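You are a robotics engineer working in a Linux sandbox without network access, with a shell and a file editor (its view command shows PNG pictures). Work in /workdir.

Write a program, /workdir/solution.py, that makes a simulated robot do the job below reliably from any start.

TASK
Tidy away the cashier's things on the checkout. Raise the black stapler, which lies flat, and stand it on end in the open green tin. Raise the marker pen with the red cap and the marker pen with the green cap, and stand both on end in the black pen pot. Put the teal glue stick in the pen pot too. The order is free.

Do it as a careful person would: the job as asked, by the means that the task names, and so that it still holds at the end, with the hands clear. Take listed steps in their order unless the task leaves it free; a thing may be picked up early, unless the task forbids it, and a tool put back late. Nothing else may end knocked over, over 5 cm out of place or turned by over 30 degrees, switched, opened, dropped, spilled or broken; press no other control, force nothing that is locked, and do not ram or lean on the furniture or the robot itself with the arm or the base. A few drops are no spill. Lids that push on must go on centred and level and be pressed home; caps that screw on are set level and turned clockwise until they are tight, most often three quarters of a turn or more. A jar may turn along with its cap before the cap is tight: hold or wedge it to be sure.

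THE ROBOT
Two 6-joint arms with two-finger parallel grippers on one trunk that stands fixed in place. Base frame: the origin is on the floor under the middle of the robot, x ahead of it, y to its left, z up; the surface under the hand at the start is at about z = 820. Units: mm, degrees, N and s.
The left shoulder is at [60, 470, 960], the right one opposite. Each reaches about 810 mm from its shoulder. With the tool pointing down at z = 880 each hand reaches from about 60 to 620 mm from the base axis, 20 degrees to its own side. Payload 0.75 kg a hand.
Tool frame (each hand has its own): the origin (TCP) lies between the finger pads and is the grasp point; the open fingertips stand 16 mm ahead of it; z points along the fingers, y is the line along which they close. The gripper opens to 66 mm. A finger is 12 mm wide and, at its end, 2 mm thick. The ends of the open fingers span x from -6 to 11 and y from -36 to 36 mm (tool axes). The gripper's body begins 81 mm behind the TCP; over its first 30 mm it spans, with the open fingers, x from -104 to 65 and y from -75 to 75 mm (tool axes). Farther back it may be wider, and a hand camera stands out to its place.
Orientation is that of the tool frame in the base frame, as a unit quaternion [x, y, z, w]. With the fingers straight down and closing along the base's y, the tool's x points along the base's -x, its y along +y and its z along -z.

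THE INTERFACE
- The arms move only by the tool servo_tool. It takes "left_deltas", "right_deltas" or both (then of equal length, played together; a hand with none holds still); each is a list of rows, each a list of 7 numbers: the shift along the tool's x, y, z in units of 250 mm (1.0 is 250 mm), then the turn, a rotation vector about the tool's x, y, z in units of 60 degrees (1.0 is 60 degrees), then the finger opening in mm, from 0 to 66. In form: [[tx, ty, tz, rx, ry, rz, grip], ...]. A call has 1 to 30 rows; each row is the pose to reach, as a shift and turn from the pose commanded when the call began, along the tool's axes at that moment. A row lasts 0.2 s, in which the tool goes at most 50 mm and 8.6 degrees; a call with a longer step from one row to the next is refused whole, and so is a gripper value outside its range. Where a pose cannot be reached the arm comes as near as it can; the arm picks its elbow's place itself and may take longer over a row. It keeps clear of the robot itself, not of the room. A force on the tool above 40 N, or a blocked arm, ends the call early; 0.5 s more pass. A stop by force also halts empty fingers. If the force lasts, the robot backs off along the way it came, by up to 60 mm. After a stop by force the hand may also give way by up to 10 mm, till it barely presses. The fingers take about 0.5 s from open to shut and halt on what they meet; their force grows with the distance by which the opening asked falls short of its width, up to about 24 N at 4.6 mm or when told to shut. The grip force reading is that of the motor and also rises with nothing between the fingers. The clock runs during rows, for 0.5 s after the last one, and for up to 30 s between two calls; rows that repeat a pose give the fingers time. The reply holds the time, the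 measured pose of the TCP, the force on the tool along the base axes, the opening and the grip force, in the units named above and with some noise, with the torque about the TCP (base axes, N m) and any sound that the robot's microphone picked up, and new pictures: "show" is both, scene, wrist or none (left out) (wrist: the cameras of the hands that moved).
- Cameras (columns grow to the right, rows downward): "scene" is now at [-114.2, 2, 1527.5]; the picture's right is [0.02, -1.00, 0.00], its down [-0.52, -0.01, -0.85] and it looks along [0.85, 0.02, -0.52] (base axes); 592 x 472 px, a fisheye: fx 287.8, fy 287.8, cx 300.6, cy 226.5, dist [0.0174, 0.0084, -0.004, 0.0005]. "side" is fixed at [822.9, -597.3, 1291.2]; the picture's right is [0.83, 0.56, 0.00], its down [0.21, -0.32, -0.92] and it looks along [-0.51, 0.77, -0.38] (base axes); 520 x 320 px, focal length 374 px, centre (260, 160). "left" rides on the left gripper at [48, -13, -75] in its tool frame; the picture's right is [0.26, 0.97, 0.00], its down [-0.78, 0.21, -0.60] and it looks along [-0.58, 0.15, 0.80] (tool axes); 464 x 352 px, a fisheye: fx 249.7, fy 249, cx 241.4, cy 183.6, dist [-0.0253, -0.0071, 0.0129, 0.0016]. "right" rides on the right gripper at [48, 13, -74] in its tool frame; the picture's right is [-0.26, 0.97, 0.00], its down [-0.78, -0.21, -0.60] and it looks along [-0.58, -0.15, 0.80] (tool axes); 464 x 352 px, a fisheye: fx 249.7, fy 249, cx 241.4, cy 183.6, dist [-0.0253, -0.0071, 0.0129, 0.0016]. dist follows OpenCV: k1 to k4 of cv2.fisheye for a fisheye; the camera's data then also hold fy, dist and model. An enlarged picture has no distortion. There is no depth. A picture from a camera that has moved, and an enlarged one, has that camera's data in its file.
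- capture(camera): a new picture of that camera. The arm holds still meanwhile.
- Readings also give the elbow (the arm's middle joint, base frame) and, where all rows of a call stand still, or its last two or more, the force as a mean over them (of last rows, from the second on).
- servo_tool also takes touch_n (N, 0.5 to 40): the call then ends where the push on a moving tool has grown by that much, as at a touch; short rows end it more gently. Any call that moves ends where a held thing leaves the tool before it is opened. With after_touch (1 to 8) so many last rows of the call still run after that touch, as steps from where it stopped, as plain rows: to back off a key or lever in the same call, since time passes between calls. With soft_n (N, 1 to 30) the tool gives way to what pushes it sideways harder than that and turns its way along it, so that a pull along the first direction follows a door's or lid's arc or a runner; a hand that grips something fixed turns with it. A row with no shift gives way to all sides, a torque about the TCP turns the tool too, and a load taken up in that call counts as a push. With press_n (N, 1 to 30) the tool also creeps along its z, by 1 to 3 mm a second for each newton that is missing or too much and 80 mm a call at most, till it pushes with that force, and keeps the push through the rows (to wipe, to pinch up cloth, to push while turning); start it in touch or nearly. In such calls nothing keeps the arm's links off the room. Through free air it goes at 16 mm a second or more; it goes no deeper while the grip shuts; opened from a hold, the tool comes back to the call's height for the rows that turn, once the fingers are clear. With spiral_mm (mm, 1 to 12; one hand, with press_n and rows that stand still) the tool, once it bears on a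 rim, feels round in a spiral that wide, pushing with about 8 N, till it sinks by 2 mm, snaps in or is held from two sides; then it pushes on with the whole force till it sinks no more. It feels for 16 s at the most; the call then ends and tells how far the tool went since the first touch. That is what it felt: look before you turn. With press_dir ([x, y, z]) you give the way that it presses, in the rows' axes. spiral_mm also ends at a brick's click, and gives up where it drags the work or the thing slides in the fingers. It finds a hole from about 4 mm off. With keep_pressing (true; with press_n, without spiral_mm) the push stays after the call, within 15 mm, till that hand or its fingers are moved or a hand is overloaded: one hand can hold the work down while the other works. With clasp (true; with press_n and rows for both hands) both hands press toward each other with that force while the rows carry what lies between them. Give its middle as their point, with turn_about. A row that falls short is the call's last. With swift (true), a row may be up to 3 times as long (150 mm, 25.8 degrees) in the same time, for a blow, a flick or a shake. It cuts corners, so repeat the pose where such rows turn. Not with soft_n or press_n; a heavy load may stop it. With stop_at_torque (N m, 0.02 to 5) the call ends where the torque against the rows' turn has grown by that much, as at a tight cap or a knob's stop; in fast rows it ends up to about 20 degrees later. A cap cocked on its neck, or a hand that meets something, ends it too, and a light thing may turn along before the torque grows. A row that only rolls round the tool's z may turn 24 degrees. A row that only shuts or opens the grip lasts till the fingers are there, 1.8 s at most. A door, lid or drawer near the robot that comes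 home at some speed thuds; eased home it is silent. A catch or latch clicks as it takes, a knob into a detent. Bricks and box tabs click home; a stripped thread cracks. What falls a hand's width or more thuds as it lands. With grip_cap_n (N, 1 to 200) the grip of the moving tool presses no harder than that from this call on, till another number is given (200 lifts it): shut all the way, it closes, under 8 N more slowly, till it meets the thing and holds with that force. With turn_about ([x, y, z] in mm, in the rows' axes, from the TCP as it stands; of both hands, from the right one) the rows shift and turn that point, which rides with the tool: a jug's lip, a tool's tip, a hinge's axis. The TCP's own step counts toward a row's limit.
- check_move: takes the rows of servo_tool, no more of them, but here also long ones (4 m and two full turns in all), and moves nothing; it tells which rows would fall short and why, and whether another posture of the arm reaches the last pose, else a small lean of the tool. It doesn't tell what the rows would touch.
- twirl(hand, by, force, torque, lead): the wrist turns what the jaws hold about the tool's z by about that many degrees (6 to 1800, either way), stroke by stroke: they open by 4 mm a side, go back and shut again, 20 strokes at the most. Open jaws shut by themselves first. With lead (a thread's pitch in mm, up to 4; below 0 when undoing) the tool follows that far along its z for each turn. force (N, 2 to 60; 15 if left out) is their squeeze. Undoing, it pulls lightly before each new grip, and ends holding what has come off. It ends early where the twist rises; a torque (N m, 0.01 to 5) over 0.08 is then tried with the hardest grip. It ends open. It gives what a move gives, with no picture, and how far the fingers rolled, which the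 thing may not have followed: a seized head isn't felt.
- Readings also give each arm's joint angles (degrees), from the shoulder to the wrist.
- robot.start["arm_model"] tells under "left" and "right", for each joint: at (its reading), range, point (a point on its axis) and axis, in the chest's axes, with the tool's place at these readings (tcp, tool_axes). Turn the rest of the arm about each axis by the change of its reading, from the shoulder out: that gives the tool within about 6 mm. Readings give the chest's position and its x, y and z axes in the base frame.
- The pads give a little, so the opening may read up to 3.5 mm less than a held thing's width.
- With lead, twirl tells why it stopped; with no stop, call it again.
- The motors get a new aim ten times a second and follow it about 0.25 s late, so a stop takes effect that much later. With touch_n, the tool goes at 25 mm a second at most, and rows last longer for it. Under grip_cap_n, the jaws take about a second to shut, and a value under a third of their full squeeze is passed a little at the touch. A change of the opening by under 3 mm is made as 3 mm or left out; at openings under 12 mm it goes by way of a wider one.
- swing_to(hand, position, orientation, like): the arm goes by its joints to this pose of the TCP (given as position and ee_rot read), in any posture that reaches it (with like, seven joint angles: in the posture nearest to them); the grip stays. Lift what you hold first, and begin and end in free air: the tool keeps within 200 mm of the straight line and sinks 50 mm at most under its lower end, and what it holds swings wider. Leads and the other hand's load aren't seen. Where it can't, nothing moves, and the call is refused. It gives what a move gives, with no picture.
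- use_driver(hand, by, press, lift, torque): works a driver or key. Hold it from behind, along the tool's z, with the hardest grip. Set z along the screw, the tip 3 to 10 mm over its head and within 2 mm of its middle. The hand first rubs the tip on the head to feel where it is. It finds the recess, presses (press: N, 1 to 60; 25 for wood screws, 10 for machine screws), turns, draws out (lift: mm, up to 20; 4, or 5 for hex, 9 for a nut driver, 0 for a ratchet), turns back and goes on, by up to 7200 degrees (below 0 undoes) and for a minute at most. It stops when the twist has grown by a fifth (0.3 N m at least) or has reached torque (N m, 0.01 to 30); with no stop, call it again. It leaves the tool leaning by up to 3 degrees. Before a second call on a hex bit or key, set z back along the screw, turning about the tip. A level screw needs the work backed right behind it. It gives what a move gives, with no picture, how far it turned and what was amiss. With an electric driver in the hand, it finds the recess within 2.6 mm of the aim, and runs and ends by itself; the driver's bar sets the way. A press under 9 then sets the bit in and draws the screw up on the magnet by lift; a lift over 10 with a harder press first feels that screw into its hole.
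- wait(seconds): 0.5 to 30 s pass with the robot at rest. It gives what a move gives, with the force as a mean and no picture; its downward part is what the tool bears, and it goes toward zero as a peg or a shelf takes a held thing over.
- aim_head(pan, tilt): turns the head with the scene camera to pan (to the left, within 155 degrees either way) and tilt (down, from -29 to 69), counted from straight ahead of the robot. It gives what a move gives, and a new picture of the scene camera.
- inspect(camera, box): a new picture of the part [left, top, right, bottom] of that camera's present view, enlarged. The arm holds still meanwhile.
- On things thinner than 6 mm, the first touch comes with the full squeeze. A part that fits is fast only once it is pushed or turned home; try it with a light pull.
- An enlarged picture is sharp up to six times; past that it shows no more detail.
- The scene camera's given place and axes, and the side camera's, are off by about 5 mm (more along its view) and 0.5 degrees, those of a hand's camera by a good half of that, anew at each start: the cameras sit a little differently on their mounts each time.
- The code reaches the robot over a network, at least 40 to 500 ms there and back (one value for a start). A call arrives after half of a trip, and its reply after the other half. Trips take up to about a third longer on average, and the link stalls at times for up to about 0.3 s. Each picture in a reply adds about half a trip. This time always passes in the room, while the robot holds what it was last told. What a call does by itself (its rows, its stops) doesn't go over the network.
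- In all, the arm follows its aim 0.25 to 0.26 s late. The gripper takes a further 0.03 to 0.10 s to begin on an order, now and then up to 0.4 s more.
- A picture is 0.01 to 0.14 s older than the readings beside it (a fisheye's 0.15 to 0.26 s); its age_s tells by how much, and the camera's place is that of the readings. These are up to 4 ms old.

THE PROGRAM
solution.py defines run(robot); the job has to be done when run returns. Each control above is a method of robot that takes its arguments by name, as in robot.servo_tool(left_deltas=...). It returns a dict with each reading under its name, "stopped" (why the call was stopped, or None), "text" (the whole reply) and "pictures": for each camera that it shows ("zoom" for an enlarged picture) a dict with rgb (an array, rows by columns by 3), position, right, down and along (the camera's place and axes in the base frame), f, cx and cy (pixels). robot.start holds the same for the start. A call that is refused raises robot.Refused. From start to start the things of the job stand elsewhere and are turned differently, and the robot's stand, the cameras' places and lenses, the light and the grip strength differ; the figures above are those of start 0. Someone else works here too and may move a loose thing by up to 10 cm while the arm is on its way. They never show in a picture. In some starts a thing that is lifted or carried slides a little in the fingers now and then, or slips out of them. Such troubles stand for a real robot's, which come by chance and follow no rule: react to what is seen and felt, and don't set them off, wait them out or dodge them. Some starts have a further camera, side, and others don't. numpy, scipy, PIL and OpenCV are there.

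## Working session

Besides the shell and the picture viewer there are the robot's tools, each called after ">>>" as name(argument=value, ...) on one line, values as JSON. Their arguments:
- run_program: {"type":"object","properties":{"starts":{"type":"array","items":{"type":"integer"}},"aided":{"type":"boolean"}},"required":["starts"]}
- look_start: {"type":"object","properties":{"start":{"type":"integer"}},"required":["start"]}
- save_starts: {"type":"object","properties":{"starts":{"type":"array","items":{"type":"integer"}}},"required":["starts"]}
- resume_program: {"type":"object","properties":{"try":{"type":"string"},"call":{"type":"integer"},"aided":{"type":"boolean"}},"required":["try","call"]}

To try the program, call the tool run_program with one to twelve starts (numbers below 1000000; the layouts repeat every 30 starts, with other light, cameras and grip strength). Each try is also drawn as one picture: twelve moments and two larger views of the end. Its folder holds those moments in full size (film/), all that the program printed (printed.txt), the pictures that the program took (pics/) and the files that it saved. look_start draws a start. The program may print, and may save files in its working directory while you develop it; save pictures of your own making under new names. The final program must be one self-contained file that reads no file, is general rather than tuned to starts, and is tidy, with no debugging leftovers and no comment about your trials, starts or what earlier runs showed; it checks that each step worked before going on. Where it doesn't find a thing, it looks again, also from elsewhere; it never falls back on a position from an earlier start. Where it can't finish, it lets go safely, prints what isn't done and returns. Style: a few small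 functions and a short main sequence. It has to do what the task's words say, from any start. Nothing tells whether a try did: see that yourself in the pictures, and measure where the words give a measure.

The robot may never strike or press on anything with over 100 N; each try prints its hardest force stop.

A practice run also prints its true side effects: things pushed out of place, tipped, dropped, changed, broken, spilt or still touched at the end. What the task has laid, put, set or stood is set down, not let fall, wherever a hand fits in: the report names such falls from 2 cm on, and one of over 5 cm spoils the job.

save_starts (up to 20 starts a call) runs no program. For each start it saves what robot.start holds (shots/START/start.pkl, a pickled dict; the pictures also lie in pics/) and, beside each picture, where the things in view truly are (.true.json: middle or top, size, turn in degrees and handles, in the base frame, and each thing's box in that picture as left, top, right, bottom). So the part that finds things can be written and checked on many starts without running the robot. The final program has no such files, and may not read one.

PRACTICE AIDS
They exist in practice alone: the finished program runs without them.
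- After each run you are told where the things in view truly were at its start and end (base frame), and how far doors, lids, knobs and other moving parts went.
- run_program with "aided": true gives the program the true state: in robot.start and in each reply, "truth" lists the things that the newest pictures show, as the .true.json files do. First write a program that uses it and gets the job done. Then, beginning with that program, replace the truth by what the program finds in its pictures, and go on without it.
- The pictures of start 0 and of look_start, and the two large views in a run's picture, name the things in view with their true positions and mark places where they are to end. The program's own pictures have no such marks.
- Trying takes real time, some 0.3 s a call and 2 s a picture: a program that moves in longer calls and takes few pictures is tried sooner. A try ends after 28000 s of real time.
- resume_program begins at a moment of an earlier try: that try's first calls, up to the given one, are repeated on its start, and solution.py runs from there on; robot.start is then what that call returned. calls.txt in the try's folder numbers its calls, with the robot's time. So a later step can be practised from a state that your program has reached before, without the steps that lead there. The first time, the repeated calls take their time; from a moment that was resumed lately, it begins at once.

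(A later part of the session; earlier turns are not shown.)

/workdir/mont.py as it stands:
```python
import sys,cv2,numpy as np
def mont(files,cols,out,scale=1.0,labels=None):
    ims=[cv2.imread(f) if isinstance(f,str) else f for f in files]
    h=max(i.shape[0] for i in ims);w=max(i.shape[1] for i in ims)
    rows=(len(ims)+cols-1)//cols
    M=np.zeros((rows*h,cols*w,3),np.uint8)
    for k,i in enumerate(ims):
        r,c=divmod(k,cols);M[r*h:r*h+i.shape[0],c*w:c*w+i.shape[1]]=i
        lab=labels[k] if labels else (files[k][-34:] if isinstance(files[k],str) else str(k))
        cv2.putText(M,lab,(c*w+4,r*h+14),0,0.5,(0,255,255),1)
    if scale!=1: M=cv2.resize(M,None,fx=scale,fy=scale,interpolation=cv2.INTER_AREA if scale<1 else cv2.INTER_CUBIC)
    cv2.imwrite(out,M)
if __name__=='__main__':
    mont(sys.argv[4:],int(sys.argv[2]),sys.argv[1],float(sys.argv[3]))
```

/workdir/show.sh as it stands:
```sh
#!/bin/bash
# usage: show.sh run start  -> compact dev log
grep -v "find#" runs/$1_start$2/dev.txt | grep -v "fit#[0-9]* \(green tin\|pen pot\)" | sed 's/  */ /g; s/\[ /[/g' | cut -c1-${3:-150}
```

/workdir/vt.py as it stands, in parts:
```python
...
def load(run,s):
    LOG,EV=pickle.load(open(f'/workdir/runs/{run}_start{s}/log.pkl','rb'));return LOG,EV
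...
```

>>> run_program(starts=[38,48,54,46,33,34,35,44,53,55,57,58], aided=true)

```text
start 38: the program ran to its end; ended at 340 s after 214 calls; force stops 0; side effects: none; picture: runs/018_start38/film.png
truly, at the start (base frame, mm): stapler middle [380.0, 66.0, 836.0], turned -3.0 degrees; marker pen middle [323.0, 329.0, 829.0], turned -118.0 degrees; pot of pens top [338.0, -139.0, 824.0], turned 175.0 degrees; marker pen middle [634.0, -152.0, 829.0], turned 117.0 degrees; glue stick middle [496.0, -286.0, 868.0], turned -74.0 degrees; pen pot middle [338.0, -139.0, 869.0], turned 175.0 degrees; stapler arm middle [382.0, 65.0, 861.0], turned to -0.0 degrees (shut 0.0, open 9.0); coffee tin middle [555.0, -4.0, 875.0], turned -4.0 degrees; pepper sauce bottle middle [641.0, -290.0, 902.0], turned -89.0 degrees
truly, at the end (base frame, mm): stapler middle [559.0, -25.0, 926.0], turned 108.0 degrees; marker pen middle [338.0, -161.0, 892.0], turned -65.0 degrees; pot of pens top [338.0, -142.0, 824.0], turned 174.0 degrees; marker pen middle [346.0, -128.0, 891.0], turned 120.0 degrees; glue stick middle [319.0, -128.0, 872.0], turned 122.0 degrees; snowman figure middle [632.0, 594.0, 987.0], turned 1.0 degrees; food tin middle [596.0, -540.0, 875.0], turned -69.0 degrees; shoe polish jar middle [597.0, 475.0, 857.0], turned 1.0 degrees; pen pot middle [338.0, -142.0, 869.0], turned 174.0 degrees; tea box middle [613.0, -410.0, 860.0], turned -77.0 degrees
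truly, parts that move: stapler arm turns from 0 (shut) to 9 (open) degrees: -0 at the start, -0 to -0 on the way, -0 at the end; checkout first door turns from 0 (shut) to 100 (open) degrees: 0 at the start, 0 to 0 on the way, 0 at the end; checkout second drawer slides from 0 (shut) to 640 (open) mm: 0 at the start, 0 to 0 on the way, 0 at the end

start 48: the program ran to its end; ended at 360 s after 216 calls; force stops 0; side effects: none; picture: runs/018_start48/film.png
truly, at the start (base frame, mm): stapler middle [332.0, 85.0, 836.0], turned -139.0 degrees; grounds tin top [458.0, -59.0, 824.0], turned 88.0 degrees; marker pen middle [376.0, 322.0, 829.0], turned 23.0 degrees; pot of pens top [349.0, -139.0, 824.0], turned 0.0 degrees; marker pen middle [632.0, -180.0, 829.0], turned 13.0 degrees; glue stick middle [515.0, -192.0, 868.0], turned -170.0 degrees; pen pot middle [349.0, -139.0, 869.0], turned 0.0 degrees; stapler arm middle [330.0, 84.0, 861.0], turned to -0.0 degrees (shut 0.0, open 9.0); coffee tin middle [458.0, -59.0, 875.0], turned 88.0 degrees; pepper sauce bottle middle [606.0, -330.0, 902.0], turned -92.0 degrees; tea box middle [572.0, -449.0, 860.0], turned -80.0 degrees
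truly, at the end (base frame, mm): stapler middle [466.0, -41.0, 924.0], turned 79.0 degrees; grounds tin top [463.0, -61.0, 824.0], turned 90.0 degrees; marker pen middle [333.0, -145.0, 891.0], turned -95.0 degrees; pot of pens top [347.0, -137.0, 824.0], turned -2.0 degrees; marker pen middle [350.0, -154.0, 891.0], turned 95.0 degrees; glue stick middle [343.0, -116.0, 872.0], turned -109.0 degrees; food tin middle [547.0, -578.0, 875.0], turned -72.0 degrees; tea box middle [572.0, -449.0, 860.0], turned -80.0 degrees; snowman figure middle [653.0, 552.0, 987.0], turned -2.0 degrees; pen pot middle [347.0, -137.0, 869.0], turned -2.0 degrees; pepper sauce bottle middle [606.0, -330.0, 902.0], turned -92.0 degrees; shoe polish jar middle [610.0, 436.0, 857.0], turned -2.0 degrees; food tin middle [563.0, -679.0, 875.0], turned -92.0 degrees
truly, parts that move: stapler arm turns from 0 (shut) to 9 (open) degrees: -0 at the start, -0 to -0 on the way, -0 at the end; checkout second drawer slides from 0 (shut) to 640 (open) mm: 0 at the start, 0 to 0 on the way, 0 at the end; checkout first door turns from 0 (shut) to 100 (open) degrees: 0 at the start, 0 to 0 on the way, 0 at the end

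start 54: the program ran to its end; ended at 354 s after 237 calls; force stops 0; side effects: none; picture: runs/018_start54/film.png
truly, at the start (base frame, mm): stapler middle [470.0, 105.0, 836.0], turned 38.0 degrees; marker pen middle [462.0, 278.0, 829.0], turned -27.0 degrees; pot of pens top [326.0, -105.0, 824.0], turned 110.0 degrees; marker pen middle [606.0, -138.0, 829.0], turned 7.0 degrees; glue stick middle [368.0, -204.0, 868.0], turned 58.0 degrees; pen pot middle [326.0, -105.0, 869.0], turned 110.0 degrees; coffee tin middle [477.0, -54.0, 875.0], turned 173.0 degrees; stapler arm middle [471.0, 106.0, 861.0], turned to -0.0 degrees (shut 0.0, open 9.0); pepper sauce bottle middle [610.0, -336.0, 902.0], turned -93.0 degrees
truly, at the end (base frame, mm): stapler middle [465.0, -67.0, 925.0], turned 180.0 degrees; marker pen middle [335.0, -113.0, 892.0], turned -53.0 degrees; pot of pens top [321.0, -104.0, 824.0], turned 111.0 degrees; marker pen middle [305.0, -117.0, 891.0], turned 178.0 degrees; glue stick middle [319.0, -81.0, 872.0], turned 55.0 degrees; food tin middle [547.0, -583.0, 875.0], turned -73.0 degrees; tea box middle [574.0, -454.0, 860.0], turned -81.0 degrees; snowman figure middle [666.0, 545.0, 987.0], turned -3.0 degrees; food tin middle [562.0, -684.0, 875.0], turned -93.0 degrees; pepper sauce bottle middle [610.0, -336.0, 902.0], turned -93.0 degrees
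truly, parts that move: stapler arm turns from 0 (shut) to 9 (open) degrees: -0 at the start, -0 to -0 on the way, -0 at the end; checkout second drawer slides from 0 (shut) to 640 (open) mm: 0 at the start, 0 to 0 on the way, 0 at the end; checkout first door turns from 0 (shut) to 100 (open) degrees: 0 at the start, 0 to 0 on the way, 0 at the end

start 46: the program ran to its end; ended at 406 s after 239 calls; force stops 0; side effects: none; picture: runs/018_start46/film.png
truly, at the start (base frame, mm): stapler middle [308.0, 205.0, 836.0], turned 16.0 degrees; grounds tin top [554.0, 91.0, 824.0], turned 102.0 degrees; marker pen middle [373.0, 407.0, 829.0], turned -162.0 degrees; pot of pens top [440.0, 125.0, 824.0], turned -1.0 degrees; marker pen middle [448.0, -143.0, 829.0], turned -62.0 degrees; glue stick middle [496.0, -292.0, 868.0], turned 159.0 degrees; stapler arm middle [309.0, 206.0, 861.0], turned to -0.0 degrees (shut 0.0, open 9.0); pen pot middle [440.0, 125.0, 869.0], turned -1.0 degrees; coffee tin middle [554.0, 91.0, 875.0], turned 102.0 degrees
truly, at the end (base frame, mm): stapler middle [565.0, 75.0, 927.0], turned 143.0 degrees; grounds tin top [554.0, 90.0, 824.0], turned 102.0 degrees; marker pen middle [451.0, 146.0, 892.0], turned -140.0 degrees; pot of pens top [447.0, 126.0, 824.0], turned -2.0 degrees; marker pen middle [430.0, 124.0, 891.0], turned 70.0 degrees; glue stick middle [457.0, 105.0, 872.0], turned -148.0 degrees; snowman figure middle [588.0, 628.0, 987.0], turned 6.0 degrees; shoe polish jar middle [562.0, 507.0, 857.0], turned 6.0 degrees
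truly, parts that move: stapler arm turns from 0 (shut) to 9 (open) degrees: -0 at the start, -0 to -0 on the way, -0 at the end; checkout first door turns from 0 (shut) to 100 (open) degrees: 0 at the start, 0 to 0 on the way, 0 at the end; checkout second drawer slides from 0 (shut) to 640 (open) mm: 0 at the start, 0 to 0 on the way, 0 at the end

start 33: the program ran to its end; ended at 314 s after 232 calls; force stops 0; side effects: none; picture: runs/018_start33/film.png
truly, at the start (base frame, mm): stapler middle [465.0, 331.0, 836.0], turned 85.0 degrees; grounds tin top [567.0, 71.0, 824.0], turned 77.0 degrees; marker pen middle [315.0, 381.0, 829.0], turned -47.0 degrees; pot of pens top [381.0, -36.0, 824.0], turned 96.0 degrees; marker pen middle [525.0, -56.0, 829.0], turned -139.0 degrees; glue stick middle [580.0, -187.0, 868.0], turned -107.0 degrees; pen pot middle [381.0, -36.0, 869.0], turned 96.0 degrees; stapler arm middle [465.0, 333.0, 861.0], turned to -0.0 degrees (shut 0.0, open 9.0); coffee tin middle [567.0, 71.0, 875.0], turned 77.0 degrees
truly, at the end (base frame, mm): stapler middle [559.0, 56.0, 926.0], turned 22.0 degrees; marker pen middle [360.0, -38.0, 891.0], turned -85.0 degrees; pot of pens top [378.0, -35.0, 824.0], turned 101.0 degrees; marker pen middle [387.0, -50.0, 891.0], turned 135.0 degrees; glue stick middle [374.0, -16.0, 872.0], turned 30.0 degrees; snowman figure middle [603.0, 636.0, 987.0], turned 3.0 degrees; shoe polish jar middle [572.0, 516.0, 857.0], turned 3.0 degrees; food tin middle [609.0, -498.0, 875.0], turned -67.0 degrees
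truly, parts that move: stapler arm turns from 0 (shut) to 9 (open) degrees: -0 at the start, -0 to -0 on the way, -0 at the end; checkout second drawer slides from 0 (shut) to 640 (open) mm: 0 at the start, 0 to 0 on the way, 0 at the end; checkout first door turns from 0 (shut) to 100 (open) degrees: 0 at the start, 0 to 0 on the way, 0 at the end
Setback: the stapler is not where it was.

start 34: the program ran to its end; ended at 580 s after 356 calls; force stops 0; side effects: none; picture: runs/018_start34/film.png
truly, at the start (base frame, mm): stapler middle [405.0, 280.0, 836.0], turned 112.0 degrees; grounds tin top [631.0, 86.0, 824.0], turned -58.0 degrees; marker pen middle [302.0, 301.0, 829.0], turned -73.0 degrees; pot of pens top [395.0, 83.0, 824.0], turned -79.0 degrees; marker pen middle [497.0, -49.0, 829.0], turned 6.0 degrees; glue stick middle [454.0, -144.0, 868.0], turned 97.0 degrees; pen pot middle [395.0, 83.0, 869.0], turned -79.0 degrees; stapler arm middle [404.0, 281.0, 861.0], turned to -0.0 degrees (shut 0.0, open 9.0); pepper sauce bottle middle [619.0, -201.0, 902.0], turned -87.0 degrees; coffee tin middle [631.0, 86.0, 875.0], turned -58.0 degrees
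truly, at the end (base frame, mm): stapler middle [623.0, 71.0, 925.0], turned -164.0 degrees; grounds tin top [631.0, 86.0, 824.0], turned -58.0 degrees; marker pen middle [413.0, 76.0, 886.0], turned -6.0 degrees; pot of pens top [409.0, 81.0, 824.0], turned -90.0 degrees; marker pen middle [404.0, 57.0, 892.0], turned 94.0 degrees; glue stick middle [293.0, -9.0, 868.0], turned 49.0 degrees; food tin middle [580.0, -453.0, 875.0], turned -68.0 degrees; shoe polish jar middle [559.0, 562.0, 857.0], turned 3.0 degrees; snowman figure middle [592.0, 682.0, 987.0], turned 3.0 degrees; food tin middle [604.0, -552.0, 875.0], turned -87.0 degrees
truly, parts that move: stapler arm turns from 0 (shut) to 9 (open) degrees: -0 at the start, -0 to -0 on the way, -0 at the end; checkout first door turns from 0 (shut) to 100 (open) degrees: 0 at the start, 0 to 0 on the way, 0 at the end; checkout second drawer slides from 0 (shut) to 640 (open) mm: 0 at the start, 0 to 0 on the way, 0 at the end
Setback: the glue stick is not to be made out in the hand.
Setback: the glue stick stops short of the floor.
Setback: the glue stick stops short of the floor.
Setback: the glue stick does not line up.
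Setback: the glue stick stops short of the floor.
Setback: the glue stick cannot go in as it is held.
Not done: the glue stick is not in the pen pot.

start 35: the program ran to its end; ended at 291 s after 218 calls; force stops 0; side effects: none; picture: runs/018_start35/film.png
truly, at the start (base frame, mm): stapler middle [346.0, 103.0, 836.0], turned -144.0 degrees; marker pen middle [293.0, 330.0, 829.0], turned 81.0 degrees; pot of pens top [270.0, -156.0, 824.0], turned -177.0 degrees; marker pen middle [558.0, -154.0, 829.0], turned 110.0 degrees; glue stick middle [438.0, -230.0, 868.0], turned -75.0 degrees; pen pot middle [270.0, -156.0, 869.0], turned -177.0 degrees; stapler arm middle [345.0, 102.0, 861.0], turned to -0.0 degrees (shut 0.0, open 9.0); pepper sauce bottle middle [581.0, -308.0, 902.0], turned -91.0 degrees; coffee tin middle [617.0, -4.0, 875.0], turned -157.0 degrees; tea box middle [550.0, -428.0, 860.0], turned -79.0 degrees
truly, at the end (base frame, mm): stapler middle [629.0, -22.0, 926.0], turned 131.0 degrees; marker pen middle [239.0, -149.0, 891.0], turned -101.0 degrees; pot of pens top [260.0, -148.0, 824.0], turned -178.0 degrees; marker pen middle [268.0, -163.0, 891.0], turned 175.0 degrees; glue stick middle [258.0, -131.0, 872.0], turned -20.0 degrees; food tin middle [529.0, -558.0, 875.0], turned -71.0 degrees; snowman figure middle [602.0, 575.0, 987.0], turned -1.0 degrees; tea box middle [550.0, -428.0, 860.0], turned -79.0 degrees; shoe polish jar middle [562.0, 457.0, 857.0], turned -1.0 degrees; pen pot middle [260.0, -148.0, 869.0], turned -178.0 degrees; food tin middle [548.0, -658.0, 875.0], turned -91.0 degrees; pepper sauce bottle middle [581.0, -308.0, 902.0], turned -91.0 degrees
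truly, parts that move: stapler arm turns from 0 (shut) to 9 (open) degrees: -0 at the start, -0 to -0 on the way, -0 at the end; checkout first door turns from 0 (shut) to 100 (open) degrees: 0 at the start, 0 to 0 on the way, 0 at the end; checkout second drawer slides from 0 (shut) to 640 (open) mm: 0 at the start, 0 to 0 on the way, 0 at the end

start 44: the program ran to its end; ended at 349 s after 225 calls; force stops 0; side effects: none; picture: runs/018_start44/film.png
truly, at the start (base frame, mm): stapler middle [415.0, -125.0, 836.0], turned 46.0 degrees; grounds tin top [708.0, -276.0, 824.0], turned -62.0 degrees; marker pen middle [419.0, 96.0, 829.0], turned 16.0 degrees; pot of pens top [367.0, -326.0, 824.0], turned 9.0 degrees; marker pen middle [612.0, -414.0, 829.0], turned 151.0 degrees; glue stick middle [546.0, -587.0, 868.0], turned 113.0 degrees; pen pot middle [367.0, -326.0, 869.0], turned 9.0 degrees; snowman figure middle [594.0, 310.0, 987.0], turned 7.0 degrees; stapler arm middle [416.0, -124.0, 861.0], turned to -0.0 degrees (shut 0.0, open 9.0)
truly, at the end (base frame, mm): stapler middle [713.0, -260.0, 926.0], turned -75.0 degrees; grounds tin top [708.0, -276.0, 824.0], turned -62.0 degrees; marker pen middle [370.0, -340.0, 892.0], turned 171.0 degrees; pot of pens top [369.0, -324.0, 824.0], turned 8.0 degrees; marker pen middle [348.0, -330.0, 891.0], turned 110.0 degrees; glue stick middle [370.0, -300.0, 872.0], turned 174.0 degrees; pen pot middle [369.0, -324.0, 869.0], turned 8.0 degrees; snowman figure middle [594.0, 310.0, 987.0], turned 7.0 degrees
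truly, parts that move: stapler arm turns from 0 (shut) to 9 (open) degrees: -0 at the start, -0 to -0 on the way, -0 at the end; checkout first door turns from 0 (shut) to 100 (open) degrees: 0 at the start, 0 to 0 on the way, 0 at the end; checkout second drawer slides from 0 (shut) to 640 (open) mm: 0 at the start, 0 to 0 on the way, 0 at the end

start 53: the program ran to its end; ended at 335 s after 240 calls; force stops 0; side effects: none; picture: runs/018_start53/film.png
truly, at the start (base frame, mm): stapler middle [323.0, 408.0, 836.0], turned 65.0 degrees; grounds tin top [625.0, 313.0, 824.0], turned -49.0 degrees; marker pen middle [365.0, 627.0, 829.0], turned 85.0 degrees; pot of pens top [358.0, 199.0, 824.0], turned 109.0 degrees; marker pen middle [593.0, 198.0, 829.0], turned -170.0 degrees; glue stick middle [459.0, -58.0, 868.0], turned 62.0 degrees; stapler arm middle [324.0, 409.0, 861.0], turned to -0.0 degrees (shut 0.0, open 9.0); pen pot middle [358.0, 199.0, 869.0], turned 109.0 degrees; coffee tin middle [625.0, 313.0, 875.0], turned -49.0 degrees; produce bag roll middle [684.0, 539.0, 856.0], turned 45.0 degrees
truly, at the end (base frame, mm): stapler middle [617.0, 298.0, 925.0], turned 172.0 degrees; marker pen middle [369.0, 199.0, 891.0], turned -122.0 degrees; pot of pens top [352.0, 193.0, 824.0], turned 109.0 degrees; marker pen middle [349.0, 210.0, 891.0], turned -79.0 degrees; glue stick middle [350.0, 184.0, 872.0], turned 65.0 degrees; pen pot middle [352.0, 193.0, 869.0], turned 109.0 degrees; stapler arm middle [603.0, 319.0, 926.0], turned to -0.0 degrees (shut 0.0, open 9.0)
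truly, parts that move: stapler arm turns from 0 (shut) to 9 (open) degrees: -0 at the start, -0 to -0 on the way, -0 at the end; checkout first door turns from 0 (shut) to 100 (open) degrees: 0 at the start, 0 to 0 on the way, 0 at the end; checkout second drawer slides from 0 (shut) to 640 (open) mm: 0 at the start, 0 to 0 on the way, 0 at the end
Setback: the stapler is not where it was.
Setback: the green marker stops short of the floor.

start 55: the program ran to its end; ended at 381 s after 239 calls; force stops 0; side effects: none; picture: runs/018_start55/film.png
truly, at the start (base frame, mm): stapler middle [405.0, 47.0, 836.0], turned 75.0 degrees; marker pen middle [301.0, 217.0, 829.0], turned 98.0 degrees; pot of pens top [299.0, -55.0, 824.0], turned -62.0 degrees; marker pen middle [475.0, -240.0, 829.0], turned -20.0 degrees; glue stick middle [481.0, -350.0, 868.0], turned -83.0 degrees; stapler arm middle [405.0, 48.0, 861.0], turned to -0.0 degrees (shut 0.0, open 9.0); pen pot middle [299.0, -55.0, 869.0], turned -62.0 degrees; pepper sauce bottle middle [587.0, -364.0, 902.0], turned -90.0 degrees; coffee tin middle [630.0, -43.0, 875.0], turned 149.0 degrees
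truly, at the end (base frame, mm): stapler middle [629.0, -26.0, 926.0], turned -95.0 degrees; marker pen middle [307.0, -71.0, 891.0], turned -102.0 degrees; pot of pens top [298.0, -61.0, 824.0], turned -62.0 degrees; marker pen middle [286.0, -76.0, 891.0], turned 81.0 degrees; glue stick middle [283.0, -44.0, 872.0], turned 58.0 degrees; snowman figure middle [604.0, 519.0, 987.0], turned 0.0 degrees; tea box middle [556.0, -484.0, 860.0], turned -78.0 degrees; food tin middle [536.0, -614.0, 875.0], turned -70.0 degrees; shoe polish jar middle [566.0, 401.0, 857.0], turned 0.0 degrees; pepper sauce bottle middle [587.0, -364.0, 902.0], turned -90.0 degrees
truly, parts that move: stapler arm turns from 0 (shut) to 9 (open) degrees: -0 at the start, -0 to -0 on the way, -0 at the end; checkout second drawer slides from 0 (shut) to 640 (open) mm: 0 at the start, 0 to 0 on the way, 0 at the end; checkout first door turns from 0 (shut) to 100 (open) degrees: 0 at the start, 0 to 0 on the way, 0 at the end

start 57: the program ran to its end; ended at 329 s after 234 calls; force stops 0; side effects: none; picture: runs/018_start57/film.png
truly, at the start (base frame, mm): stapler middle [443.0, 86.0, 836.0], turned -7.0 degrees; marker pen middle [376.0, 344.0, 829.0], turned -22.0 degrees; pot of pens top [376.0, 8.0, 824.0], turned 100.0 degrees; marker pen middle [493.0, -126.0, 829.0], turned -14.0 degrees; glue stick middle [476.0, -303.0, 868.0], turned 92.0 degrees; pen pot middle [376.0, 8.0, 869.0], turned 100.0 degrees; stapler arm middle [444.0, 86.0, 861.0], turned to -0.0 degrees (shut 0.0, open 9.0); coffee tin middle [584.0, -29.0, 875.0], turned -33.0 degrees
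truly, at the end (base frame, mm): stapler middle [597.0, -43.0, 925.0], turned -22.0 degrees; marker pen middle [354.0, 10.0, 892.0], turned -78.0 degrees; pot of pens top [369.0, 13.0, 824.0], turned 99.0 degrees; marker pen middle [373.0, -4.0, 891.0], turned 107.0 degrees; glue stick middle [371.0, 30.0, 872.0], turned 125.0 degrees; food tin middle [570.0, -565.0, 875.0], turned -74.0 degrees; tea box middle [600.0, -437.0, 860.0], turned -82.0 degrees
truly, parts that move: stapler arm turns from 0 (shut) to 9 (open) degrees: -0 at the start, -0 to -0 on the way, -0 at the end; checkout second drawer slides from 0 (shut) to 640 (open) mm: 0 at the start, 0 to 0 on the way, 0 at the end
Setback: the green marker is not where it was.

start 58: the program ran to its end; ended at 317 s after 227 calls; force stops 0; side effects: none; picture: runs/018_start58/film.png
truly, at the start (base frame, mm): stapler middle [332.0, -76.0, 836.0], turned 103.0 degrees; grounds tin top [658.0, -256.0, 824.0], turned -173.0 degrees; marker pen middle [376.0, 83.0, 829.0], turned -74.0 degrees; pot of pens top [453.0, -295.0, 824.0], turned -124.0 degrees; marker pen middle [511.0, -485.0, 829.0], turned 84.0 degrees; glue stick middle [430.0, -496.0, 868.0], turned -5.0 degrees; pen pot middle [453.0, -295.0, 869.0], turned -124.0 degrees; stapler arm middle [331.0, -75.0, 861.0], turned to -0.0 degrees (shut 0.0, open 9.0)
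truly, at the end (base frame, mm): stapler middle [660.0, -239.0, 927.0], turned -85.0 degrees; marker pen middle [433.0, -312.0, 897.0], turned 13.0 degrees; pot of pens top [454.0, -295.0, 824.0], turned -125.0 degrees; marker pen middle [476.0, -305.0, 892.0], turned -19.0 degrees; glue stick middle [443.0, -275.0, 872.0], turned 39.0 degrees; pen pot middle [454.0, -295.0, 869.0], turned -125.0 degrees; pepper sauce bottle middle [608.0, -557.0, 902.0], turned -96.0 degrees
truly, parts that move: stapler arm turns from 0 (shut) to 9 (open) degrees: -0 at the start, -0 to -0 on the way, -0 at the end; checkout first door turns from 0 (shut) to 100 (open) degrees: 0 at the start, 0 to 0 on the way, 0 at the end; checkout second drawer slides from 0 (shut) to 640 (open) mm: 0 at the start, 0 to 0 on the way, 0 at the end
```

```bash
cd /workdir && ./show.sh 018 34 170 | grep -n "PLAN\|SETBACK\|inside\|STOP\|grip\|SOUND"
```

```text
1: 5.8 c19 PLAN#9 stapler left cost 4.3 e+1 s29 t14 B r0 y0 [0. 300. -1.] 1.3s
11: 43.6 c31 grip l 0 w 30.4 f 33.5
23: 80.5 c54 grip l 45 w 45.4 f 0.0
25: 96.9 c63 inside#23 stapler x [-2.8 -0.4 9.6] sup 0.73 err [-9.3 4.8 0.9] tilt 92 yaw -164.0
26: 96.9 c67 PLAN#27 glue stick right cost 9.0 e+1 s36 t42 A r0 y0 [105. 84. 8.] 5.1s
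36: 124.2 c78 grip r 0 w 23.4 f 33.1
38: 134.6 c84 SETBACK the glue stick is not to be made out in the hand
50: 157.9 c102 SETBACK the glue stick stops short of the floor
61: 175.8 c115 SETBACK the glue stick stops short of the floor
69: 191.9 c125 grip r 58 w 58.0 f 0.1
70: 209.0 c134 inside#50 stapler x [-2.2 -0.6 9.7] sup 0.65 err [-13.3 6.5 0.9] tilt 92 yaw -164.0
71: 209.0 c138 PLAN#54 red marker right cost 5.4 e-1 s47 t28 A r8 y0 [270. 84. -1.] 10.2s
81: 244.8 c150 grip r 32 w 32.5 f 1.2
84: 249.6 c154 grip r 0 w 15.4 f 32.7
95: 277.2 c172 grip r 26 w 26.4 f 0.1
97: 294.0 c181 inside#66 stapler x [-2. -0.8 9.8] sup 0.66 err [-14.2 8. 0.8] tilt 92 yaw -164.0
98: 294.0 c183 inside#68 red marker x [-0.2 0. -10. ] sup 0.72 err [-2.7 -6.7 -0.4] tilt 90 yaw 69.0
99: 294.0 c185 PLAN#70 green marker left cost 2.5 e+1 s47 t14 A r8 y0 [165. 228. -1.] 3.0s
108: 321.2 c197 grip l 32 w 32.5 f 0.1
112: 326.9 c202 grip l 0 w 19.1 f 33.7
123: 352.8 c219 grip l 31 w 31.0 f 0.1
125: 371.0 c229 inside#82 stapler x [-2.5 -0.7 9.7] sup 0.69 err [-11.5 6.8 0.9] tilt 92 yaw -164.0
126: 371.0 c231 inside#84 red marker x [-0.2 -0. -10. ] sup 0.72 err [-3.3 -6.6 0.5] tilt 90 yaw 88.0
127: 371.0 c232 inside#85 green marker x [0.1 0.1 10. ] sup 0.80 err [-3.1 -7.4 -0.5] tilt 90 yaw -139.0
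128: 371.0 c233 PLAN#86 glue stick right cost 80.1 e+1 s36 t49 A r0 y0 RELAY [310. 0. 868.5] 1.9s
138: 397.9 c245 grip r 0 w 23.2 f 33.6
147: 424.1 c260 grip r 58 w 58.2 f 0.0
148: 435.8 c267 inside#91 stapler x [-2.3 -0.9 9.7] sup 0.72 err [-12. 8.3 0.9] tilt 92 yaw -164.0
149: 435.8 c269 inside#93 red marker x [-0.2 -0. -10. ] sup 0.72 err [-3.3 -6.6 0.4] tilt 90 yaw 88.0
150: 435.8 c270 inside#94 green marker x [0.1 0.1 10. ] sup 0.80 err [-2.8 -7.3 -0.6] tilt 90 yaw -139.0
151: 435.8 c271 PLAN#95 glue stick left cost 70.1 e+1 s36 t28 A r0 y0 [30. 216. 8.] 2.3s
161: 465.3 c283 grip l 0 w 23.6 f 32.5
174: 503.0 c306 SETBACK the glue stick does not line up
190: 528.5 c328 SETBACK the glue stick stops short of the floor
193: 531.7 c331 SETBACK the glue stick cannot go in as it is held
199: 554.0 c342 grip l 58 w 58.3 f 0.1
200: 573.7 c352 inside#139 stapler x [-2.1 -0.2 9.8] sup 0.69 err [-13.9 4. 0.8] tilt 92 yaw -164.0
201: 573.7 c354 inside#141 red marker x [-0.2 0.5 -10. ] sup 0.67 err [-3.2 -7.2 -0.5] tilt 93 yaw 94.0
202: 573.7 c355 inside#142 green marker x [2.6 -0.6 9.6] sup 0.61 err [-2.7 -8.4 5.6] tilt 109 yaw -6.0
203: 573.7 c356 NOPLAN#143 glue stick
```

View /workdir/runs/018_start34/film.png

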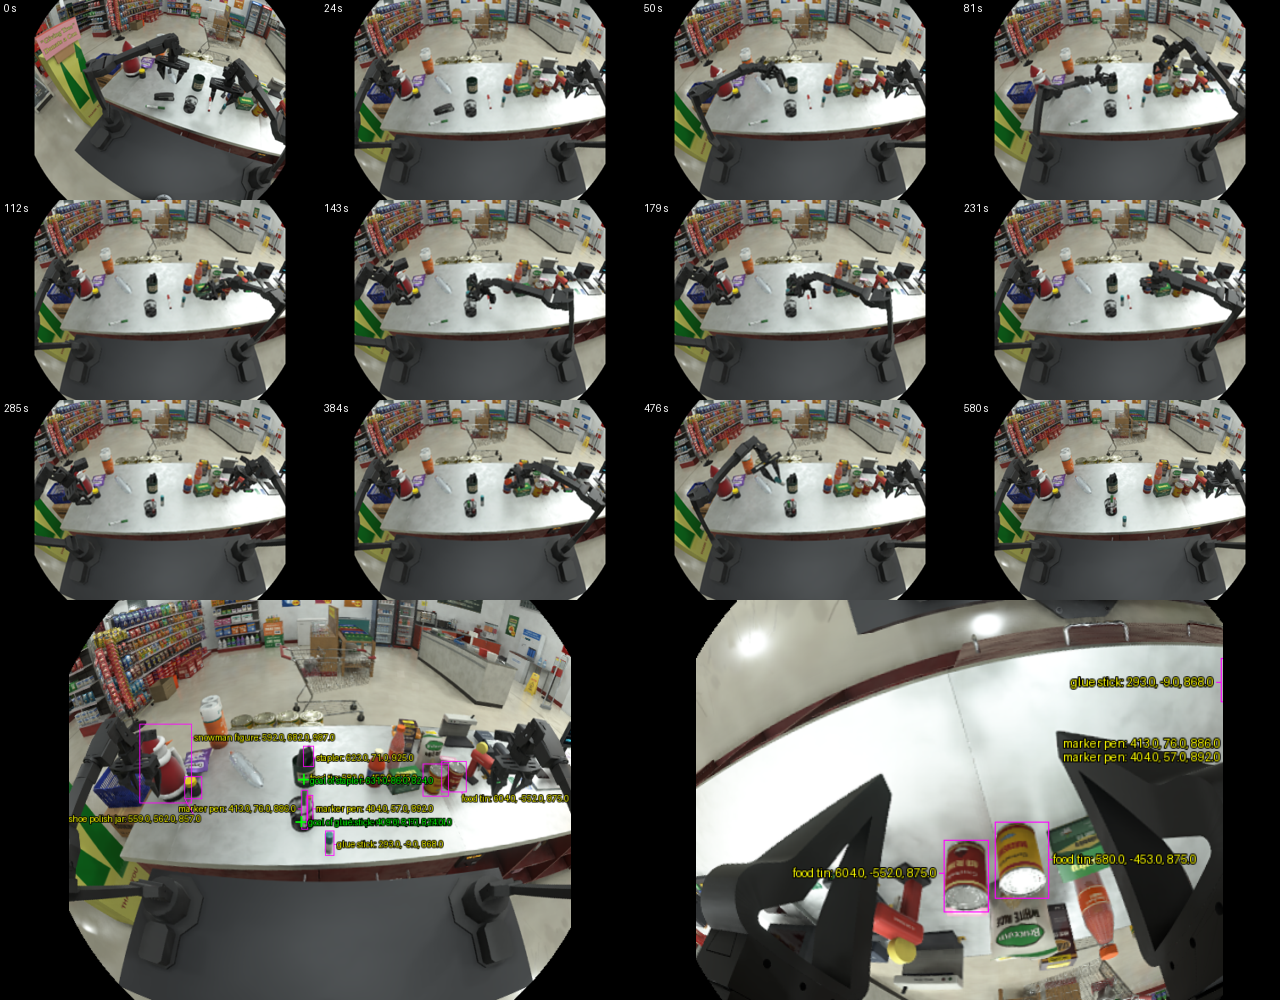

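```bash
cd /workdir && ./show.sh 018 34 190 | sed -n 26,69p; cat ov.py
```

```text
 96.9 c67 PLAN#27 glue stick right cost 9.0 e+1 s36 t42 A r0 y0 [105. 84. 8.] 5.1s
 112.3 c69 fit#28 glue stick d [3.6 15.8 -4.9] rot [-1.1 3. -0.1] sup [0.87] err [0.5 9.3 -4.4] tilt 0 yaw 97.0
 115.1 c70 settle r n 1 goal [442.9 -183.5 931.5] err [0.7 0.1 -1. ] rot 0.3 e2 -0.20 F [-9.9, -6.2, 2.5] w 58.0
 115.1 c71 fit#29 glue stick d [-0.4 -3.1 1.4] rot [-0.3 0.1 -0.2] sup [0.81] err [0.1 6.2 -3. ] tilt 0 yaw 97.0
 117.1 c72 settle r n 1 goal [450.1 -155.9 921.8] err [1.2 0.8 0.3] rot 0.2 e2 -0.20 F [-9.8, -6.1, 2.3] w 58.0
 118.3 c73 settle r n 1 goal [452.2 -147.1 914.7] err [1.2 -0.2 0.5] rot 0.1 e2 -0.04 F [-10.7, -7.3, 3.2] w 58.0
 119.3 c74 settle r n 1 goal [452.2 -147.1 909.7] err [0.6 0.5 -0.1] rot 0.4 e2 -0.09 F [2.1, -1.2, 5.9] w 58.0
 120.3 c75 settle r n 1 goal [452.2 -147.1 906.7] err [-1.2 0.1 -0.9] rot 0.1 e2 0.04 F [1.9, -0.3, 5.5] w 58.0
 121.4 c76 settle r n 1 goal [452.2 -147.1 903.7] err [-1.3 0.1 -1.3] rot 0.4 e2 -0.07 F [-2.5, -2.2, 5.1] w 58.0
 122.4 c77 settle r n 1 goal [452.2 -147.1 900.7] err [-1.1 0.3 -1.5] rot 0.5 e2 -0.17 F [-3.3, -1.3, 4.4] w 58.0
 124.2 c78 grip r 0 w 23.4 f 33.1
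 134.6 c84 fit#32 glue stick d [-7.3 -4.8 -3. ] rot [6.5 1.8 -2.6] sup [0.14, 0.18] err [-8.6 -2. -7.5] tilt 5 yaw 106.0
 134.6 c84 SETBACK the glue stick is not to be made out in the hand
 134.6 c86 fit#35 glue stick d [-4.2 -9.9 6.5] rot [-0.2 -4.3 -0.7] sup [0.66, 0.53] err [-5.5 -7.1 2. ] tilt 5 yaw 106.0
 139.5 c87 settle r n 1 goal [394.5 81.6 1043.4] err [0.8 -1.6 0.9] rot 0.3 e2 0.21 F [-6.8, -10.5, -0.9] w 23.2
 139.5 c89 fit#38 glue stick d [0.9 -2. -0.1] rot [1.7 2. -5. ] sup [0.8, 0.75] err [-4.9 -7.5 1.1] tilt 7 yaw 94.0
 142.9 c90 settle r n 1 goal [393.1 84.4 1005.7] err [0.6 -0.4 -0.5] rot 0.5 e2 -0.17 F [2.4, 1.3, 5.8] w 23.2
 142.9 c92 fit#41 glue stick d [-1.2 2.4 -3. ] rot [1.9 2.2 1.9] sup [0.56, 0.37] err [-6. -4.4 -1.2] tilt 4 yaw 94.0
 148.3 c95 settle r n 3 goal [392.8 82.8 1009. ] err [-0.2 -1.5 0.3] rot 0.3 e2 -2.48 F [4.9, 8.1, -5.5] w 23.2
 150.7 c96 settle r n 1 goal [392.8 82.8 981. ] err [-1.8 -1.1 -1.2] rot 0.4 e2 0.11 F [1.8, 2.0, 5.8] w 23.2
 152.6 c97 settle r n 1 goal [390.4 91.5 926. ] err [0.7 -1.4 -0.3] rot 0.3 e2 0.14 F [3.1, 2.4, 4.7] w 23.2
 153.6 c98 settle r n 1 goal [390.4 91.5 921. ] err [-0.5 0.7 0.3] rot 0.2 e2 0.07 F [3.0, 1.1, 5.4] w 23.2
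 154.7 c99 settle r n 1 goal [390.4 91.5 918. ] err [-1.1 1.9 3.4] rot 0.6 e2 0.23 F [-1.1, -1.4, 5.8] w 23.2
 156.8 c101 settle r n 2 goal [390.4 91.5 915. ] err [1.5 0.9 5.4] rot 1.1 e2 1.05 BEAR F [-2.9, -4.1, 10.1] w 23.2
 157.9 c102 SETBACK the glue stick stops short of the floor
 161.3 c103 settle r n 1 goal [392.8 82.8 1029. ] err [-0.5 0.9 -2.8] rot 0.4 e2 -2.42 F [0.0, 1.7, -8.8] w 23.2
 161.3 c105 fit#44 glue stick d [1.3 -2.5 2.5] rot [-2.5 -3.2 4.2] sup [0.76, 0.52] err [-3.8 -7. 0.1] tilt 3 yaw 94.0
 165.2 c106 settle r n 1 goal [391.4 84.7 1006.3] err [-0.2 0.2 1. ] rot 0.4 e2 0.18 F [-15.0, -15.5, -2.9] w 23.2
 165.2 c108 fit#47 glue stick d [-2.4 0.6 0.6] rot [0.6 0.5 1.7] sup [0.8, 0.79] err [-5.2 -7.6 0.9] tilt 5 yaw 106.0
 168.0 c109 settle r n 1 goal [393.7 84.4 1005.8] err [1.3 -0.3 0. ] rot 0.4 e2 -0.07 F [-15.0, -15.5, -3.8] w 23.2
 169.8 c110 settle r n 1 goal [393.7 84.4 977.8] err [1.5 -1.9 -1. ] rot 0.3 e2 0.11 F [2.8, 1.7, 5.0] w 23.2
 171.6 c111 settle r n 1 goal [391.4 93.1 922.8] err [-0.1 -1.5 -1.5] rot 0.3 e2 0.08 F [2.5, 1.1, 5.1] w 23.1
 172.7 c112 settle r n 1 goal [391.4 93.1 917.8] err [-0.9 0.2 1.8] rot 0.1 e2 0.35 F [1.3, -1.1, 6.9] w 23.1
 173.7 c113 settle r n 1 goal [391.4 93.1 914.8] err [-0.6 1.1 5. ] rot 0.5 e2 0.65 F [-0.1, -3.9, 8.6] w 23.1
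 174.8 c114 settle r n 1 goal [391.4 93.1 911.8] err [-0.2 2.1 7.7] rot 1.1 e2 1.19 BEAR F [3.6, 2.0, 13.4] w 23.1
 175.8 c115 SETBACK the glue stick stops short of the floor
 179.2 c116 settle r n 1 goal [393.7 84.4 1025.8] err [-1. -0.7 -2.3] rot 0.3 e2 -2.01 F [0.4, 2.2, -8.0] w 23.1
 184.0 c118 settle r n 1 goal [465.7 1.8 911. ] err [-0. -1.6 -0.9] rot 0.1 e2 0.08 F [2.3, 1.7, 4.6] w 23.1
 185.1 c119 settle r n 1 goal [465.7 1.8 906. ] err [0.4 -1.5 -2.1] rot 0.4 e2 -0.03 F [-5.7, -5.4, 3.2] w 23.1
 186.1 c120 settle r n 1 goal [465.7 1.8 903. ] err [0.6 -1. -2.1] rot 0.4 e2 -0.30 F [-9.3, -8.2, 3.8] w 23.1
 187.2 c121 settle r n 1 goal [465.7 1.8 900. ] err [2.1 0.1 1.9] rot 0.3 e2 -0.32 F [-0.2, -0.9, 4.5] w 23.1
 188.2 c122 settle r n 1 goal [465.7 1.8 897. ] err [1.3 0.9 2.7] rot 0.8 e2 0.23 F [0.5, -0.5, 6.6] w 23.1
 189.2 c123 settle r n 1 goal [465.7 1.8 894. ] err [0.8 1. 5.6] rot 0.7 e2 0.72 BEAR F [-10.2, -8.8, 7.0] w 23.1
 191.9 c125 grip r 58 w 58.0 f 0.1
# usage: ov.py cols size run:start:ev[,ev..] ...
from vt import *
import sys
SHN={t.name:t.shape for t in describe_things()}
def tile(v,name,pose,size,mm=260):
    im=draw(v,SHN[name],pose);n=int(min(im.shape[0],mm*v.lens[0,0]/np.linalg.norm(pose[:3,3]-v.eye)/max(.5,(unit(pose[:3,3]-v.eye)@v.axes[2])**2)))
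    return cv2.resize(crop(v,im,pose[:3,3],n),(size,size),interpolation=cv2.INTER_AREA)
if __name__=='__main__':
    ims=[];lab=[]
    for a in sys.argv[3:]:
        run,s,evs=a.split(':');LOG,EV=load(run,s)
        for k in map(int,evs.split(',')):
            e=EV[k]
            for d,su in zip(e['views'],e['sup']):
                ims.append(tile(evview(LOG,d),e['name'],e['pose'],int(sys.argv[2])));lab.append('%s #%d %.2f'%(s,k,su))
    mont(ims,int(sys.argv[1]),'view/a.png',1,lab)
```

```bash
cd /workdir && python ov.py 4 380 018:34:32,35,41,47 && ls runs/018_start34 runs/018_start34/film && python - <<'E'
from vt import *
LOG,EV=load('018','34')
for i in list(range(92,116)):
    l=LOG[i]
    if l['truth']:
        print(i+1,l['name'],[(t['name'],t.get('centre'),t.get('tilt')) for t in l['truth'] if t['name'] in('glue stick','pen pot')], l['r'].get('right_position'))
E
```

```text
runs/018_start34:
calls.txt
dev.txt
film
film.png
log.pkl
pics
printed.txt
solution.py

runs/018_start34/film:
00_0s.png
01_24s.png
02_50s.png
03_81s.png
04_112s.png
05_143s.png
06_179s.png
07_231s.png
08_285s.png
09_384s.png
10_476s.png
11_580s.png
93 servo_tool [('glue stick', [394.0, 89.0, 975.0], 3), ('pen pot', [395.0, 83.0, 869.0], 0)] [393.1, 82.7, 1004.7]
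94 servo_tool [('glue stick', [394.0, 88.0, 975.0], 3), ('pen pot', [395.0, 83.0, 869.0], 0)] [393.6, 81.8, 1005.3]
95 servo_tool [('glue stick', [393.0, 88.0, 979.0], 3), ('pen pot', [395.0, 83.0, 869.0], 0)] [392.6, 81.3, 1009.3]
96 servo_tool [('glue stick', [392.0, 88.0, 950.0], 3), ('pen pot', [395.0, 83.0, 869.0], 0)] [391.0, 81.7, 979.8]
97 servo_tool [('glue stick', [392.0, 96.0, 896.0], 3), ('pen pot', [395.0, 83.0, 869.0], 0)] [391.1, 90.1, 925.7]
98 servo_tool [('glue stick', [391.0, 98.0, 891.0], 3), ('pen pot', [395.0, 83.0, 869.0], 0)] [389.9, 92.2, 921.3]
99 servo_tool [('glue stick', [391.0, 99.0, 891.0], 3), ('pen pot', [395.0, 84.0, 869.0], 1)] [389.3, 93.4, 921.4]
100 servo_tool [('glue stick', [391.0, 99.0, 891.0], 3), ('pen pot', [395.0, 83.0, 869.0], 0)] [390.0, 92.9, 921.2]
101 servo_tool [('glue stick', [393.0, 98.0, 890.0], 4), ('pen pot', [395.0, 83.0, 869.0], 0)] [391.9, 92.4, 920.4]
102 servo_tool [('glue stick', [393.0, 98.0, 890.0], 3), ('pen pot', [395.0, 83.0, 869.0], 0)] [391.7, 91.9, 920.0]
103 servo_tool [('glue stick', [393.0, 90.0, 996.0], 3), ('pen pot', [394.0, 83.0, 869.0], 0)] [392.3, 83.7, 1026.2]
104 inspect [('glue stick', [393.0, 90.0, 997.0], 3), ('pen pot', [394.0, 83.0, 869.0], 0)] None
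105 inspect [('glue stick', [393.0, 90.0, 997.0], 3), ('pen pot', [394.0, 83.0, 869.0], 0)] None
106 servo_tool [('glue stick', [390.0, 93.0, 977.0], 5), ('pen pot', [394.0, 83.0, 869.0], 0)] [391.2, 84.9, 1007.3]
107 inspect [('glue stick', [390.0, 93.0, 977.0], 5), ('pen pot', [394.0, 83.0, 869.0], 0)] None
108 inspect [('glue stick', [390.0, 93.0, 978.0], 5), ('pen pot', [394.0, 83.0, 869.0], 0)] None
109 servo_tool [('glue stick', [394.0, 91.0, 975.0], 4), ('pen pot', [394.0, 83.0, 869.0], 0)] [395.0, 84.1, 1005.8]
110 servo_tool [('glue stick', [395.0, 89.0, 946.0], 4), ('pen pot', [394.0, 83.0, 869.0], 0)] [395.2, 82.5, 976.8]
111 servo_tool [('glue stick', [391.0, 97.0, 890.0], 4), ('pen pot', [394.0, 83.0, 869.0], 0)] [391.3, 91.6, 921.3]
112 servo_tool [('glue stick', [390.0, 99.0, 888.0], 4), ('pen pot', [394.0, 83.0, 869.0], 0)] [390.5, 93.3, 919.6]
113 servo_tool [('glue stick', [390.0, 100.0, 888.0], 4), ('pen pot', [394.0, 83.0, 869.0], 0)] [390.8, 94.2, 919.8]
114 servo_tool [('glue stick', [391.0, 101.0, 888.0], 5), ('pen pot', [394.0, 83.0, 869.0], 0)] [391.2, 95.2, 919.5]
115 servo_tool [('glue stick', [391.0, 101.0, 888.0], 5), ('pen pot', [394.0, 83.0, 869.0], 0)] [391.3, 95.1, 919.3]
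116 servo_tool [('glue stick', [392.0, 91.0, 993.0], 4), ('pen pot', [393.0, 83.0, 869.0], 0)] [392.7, 83.7, 1023.5]
```

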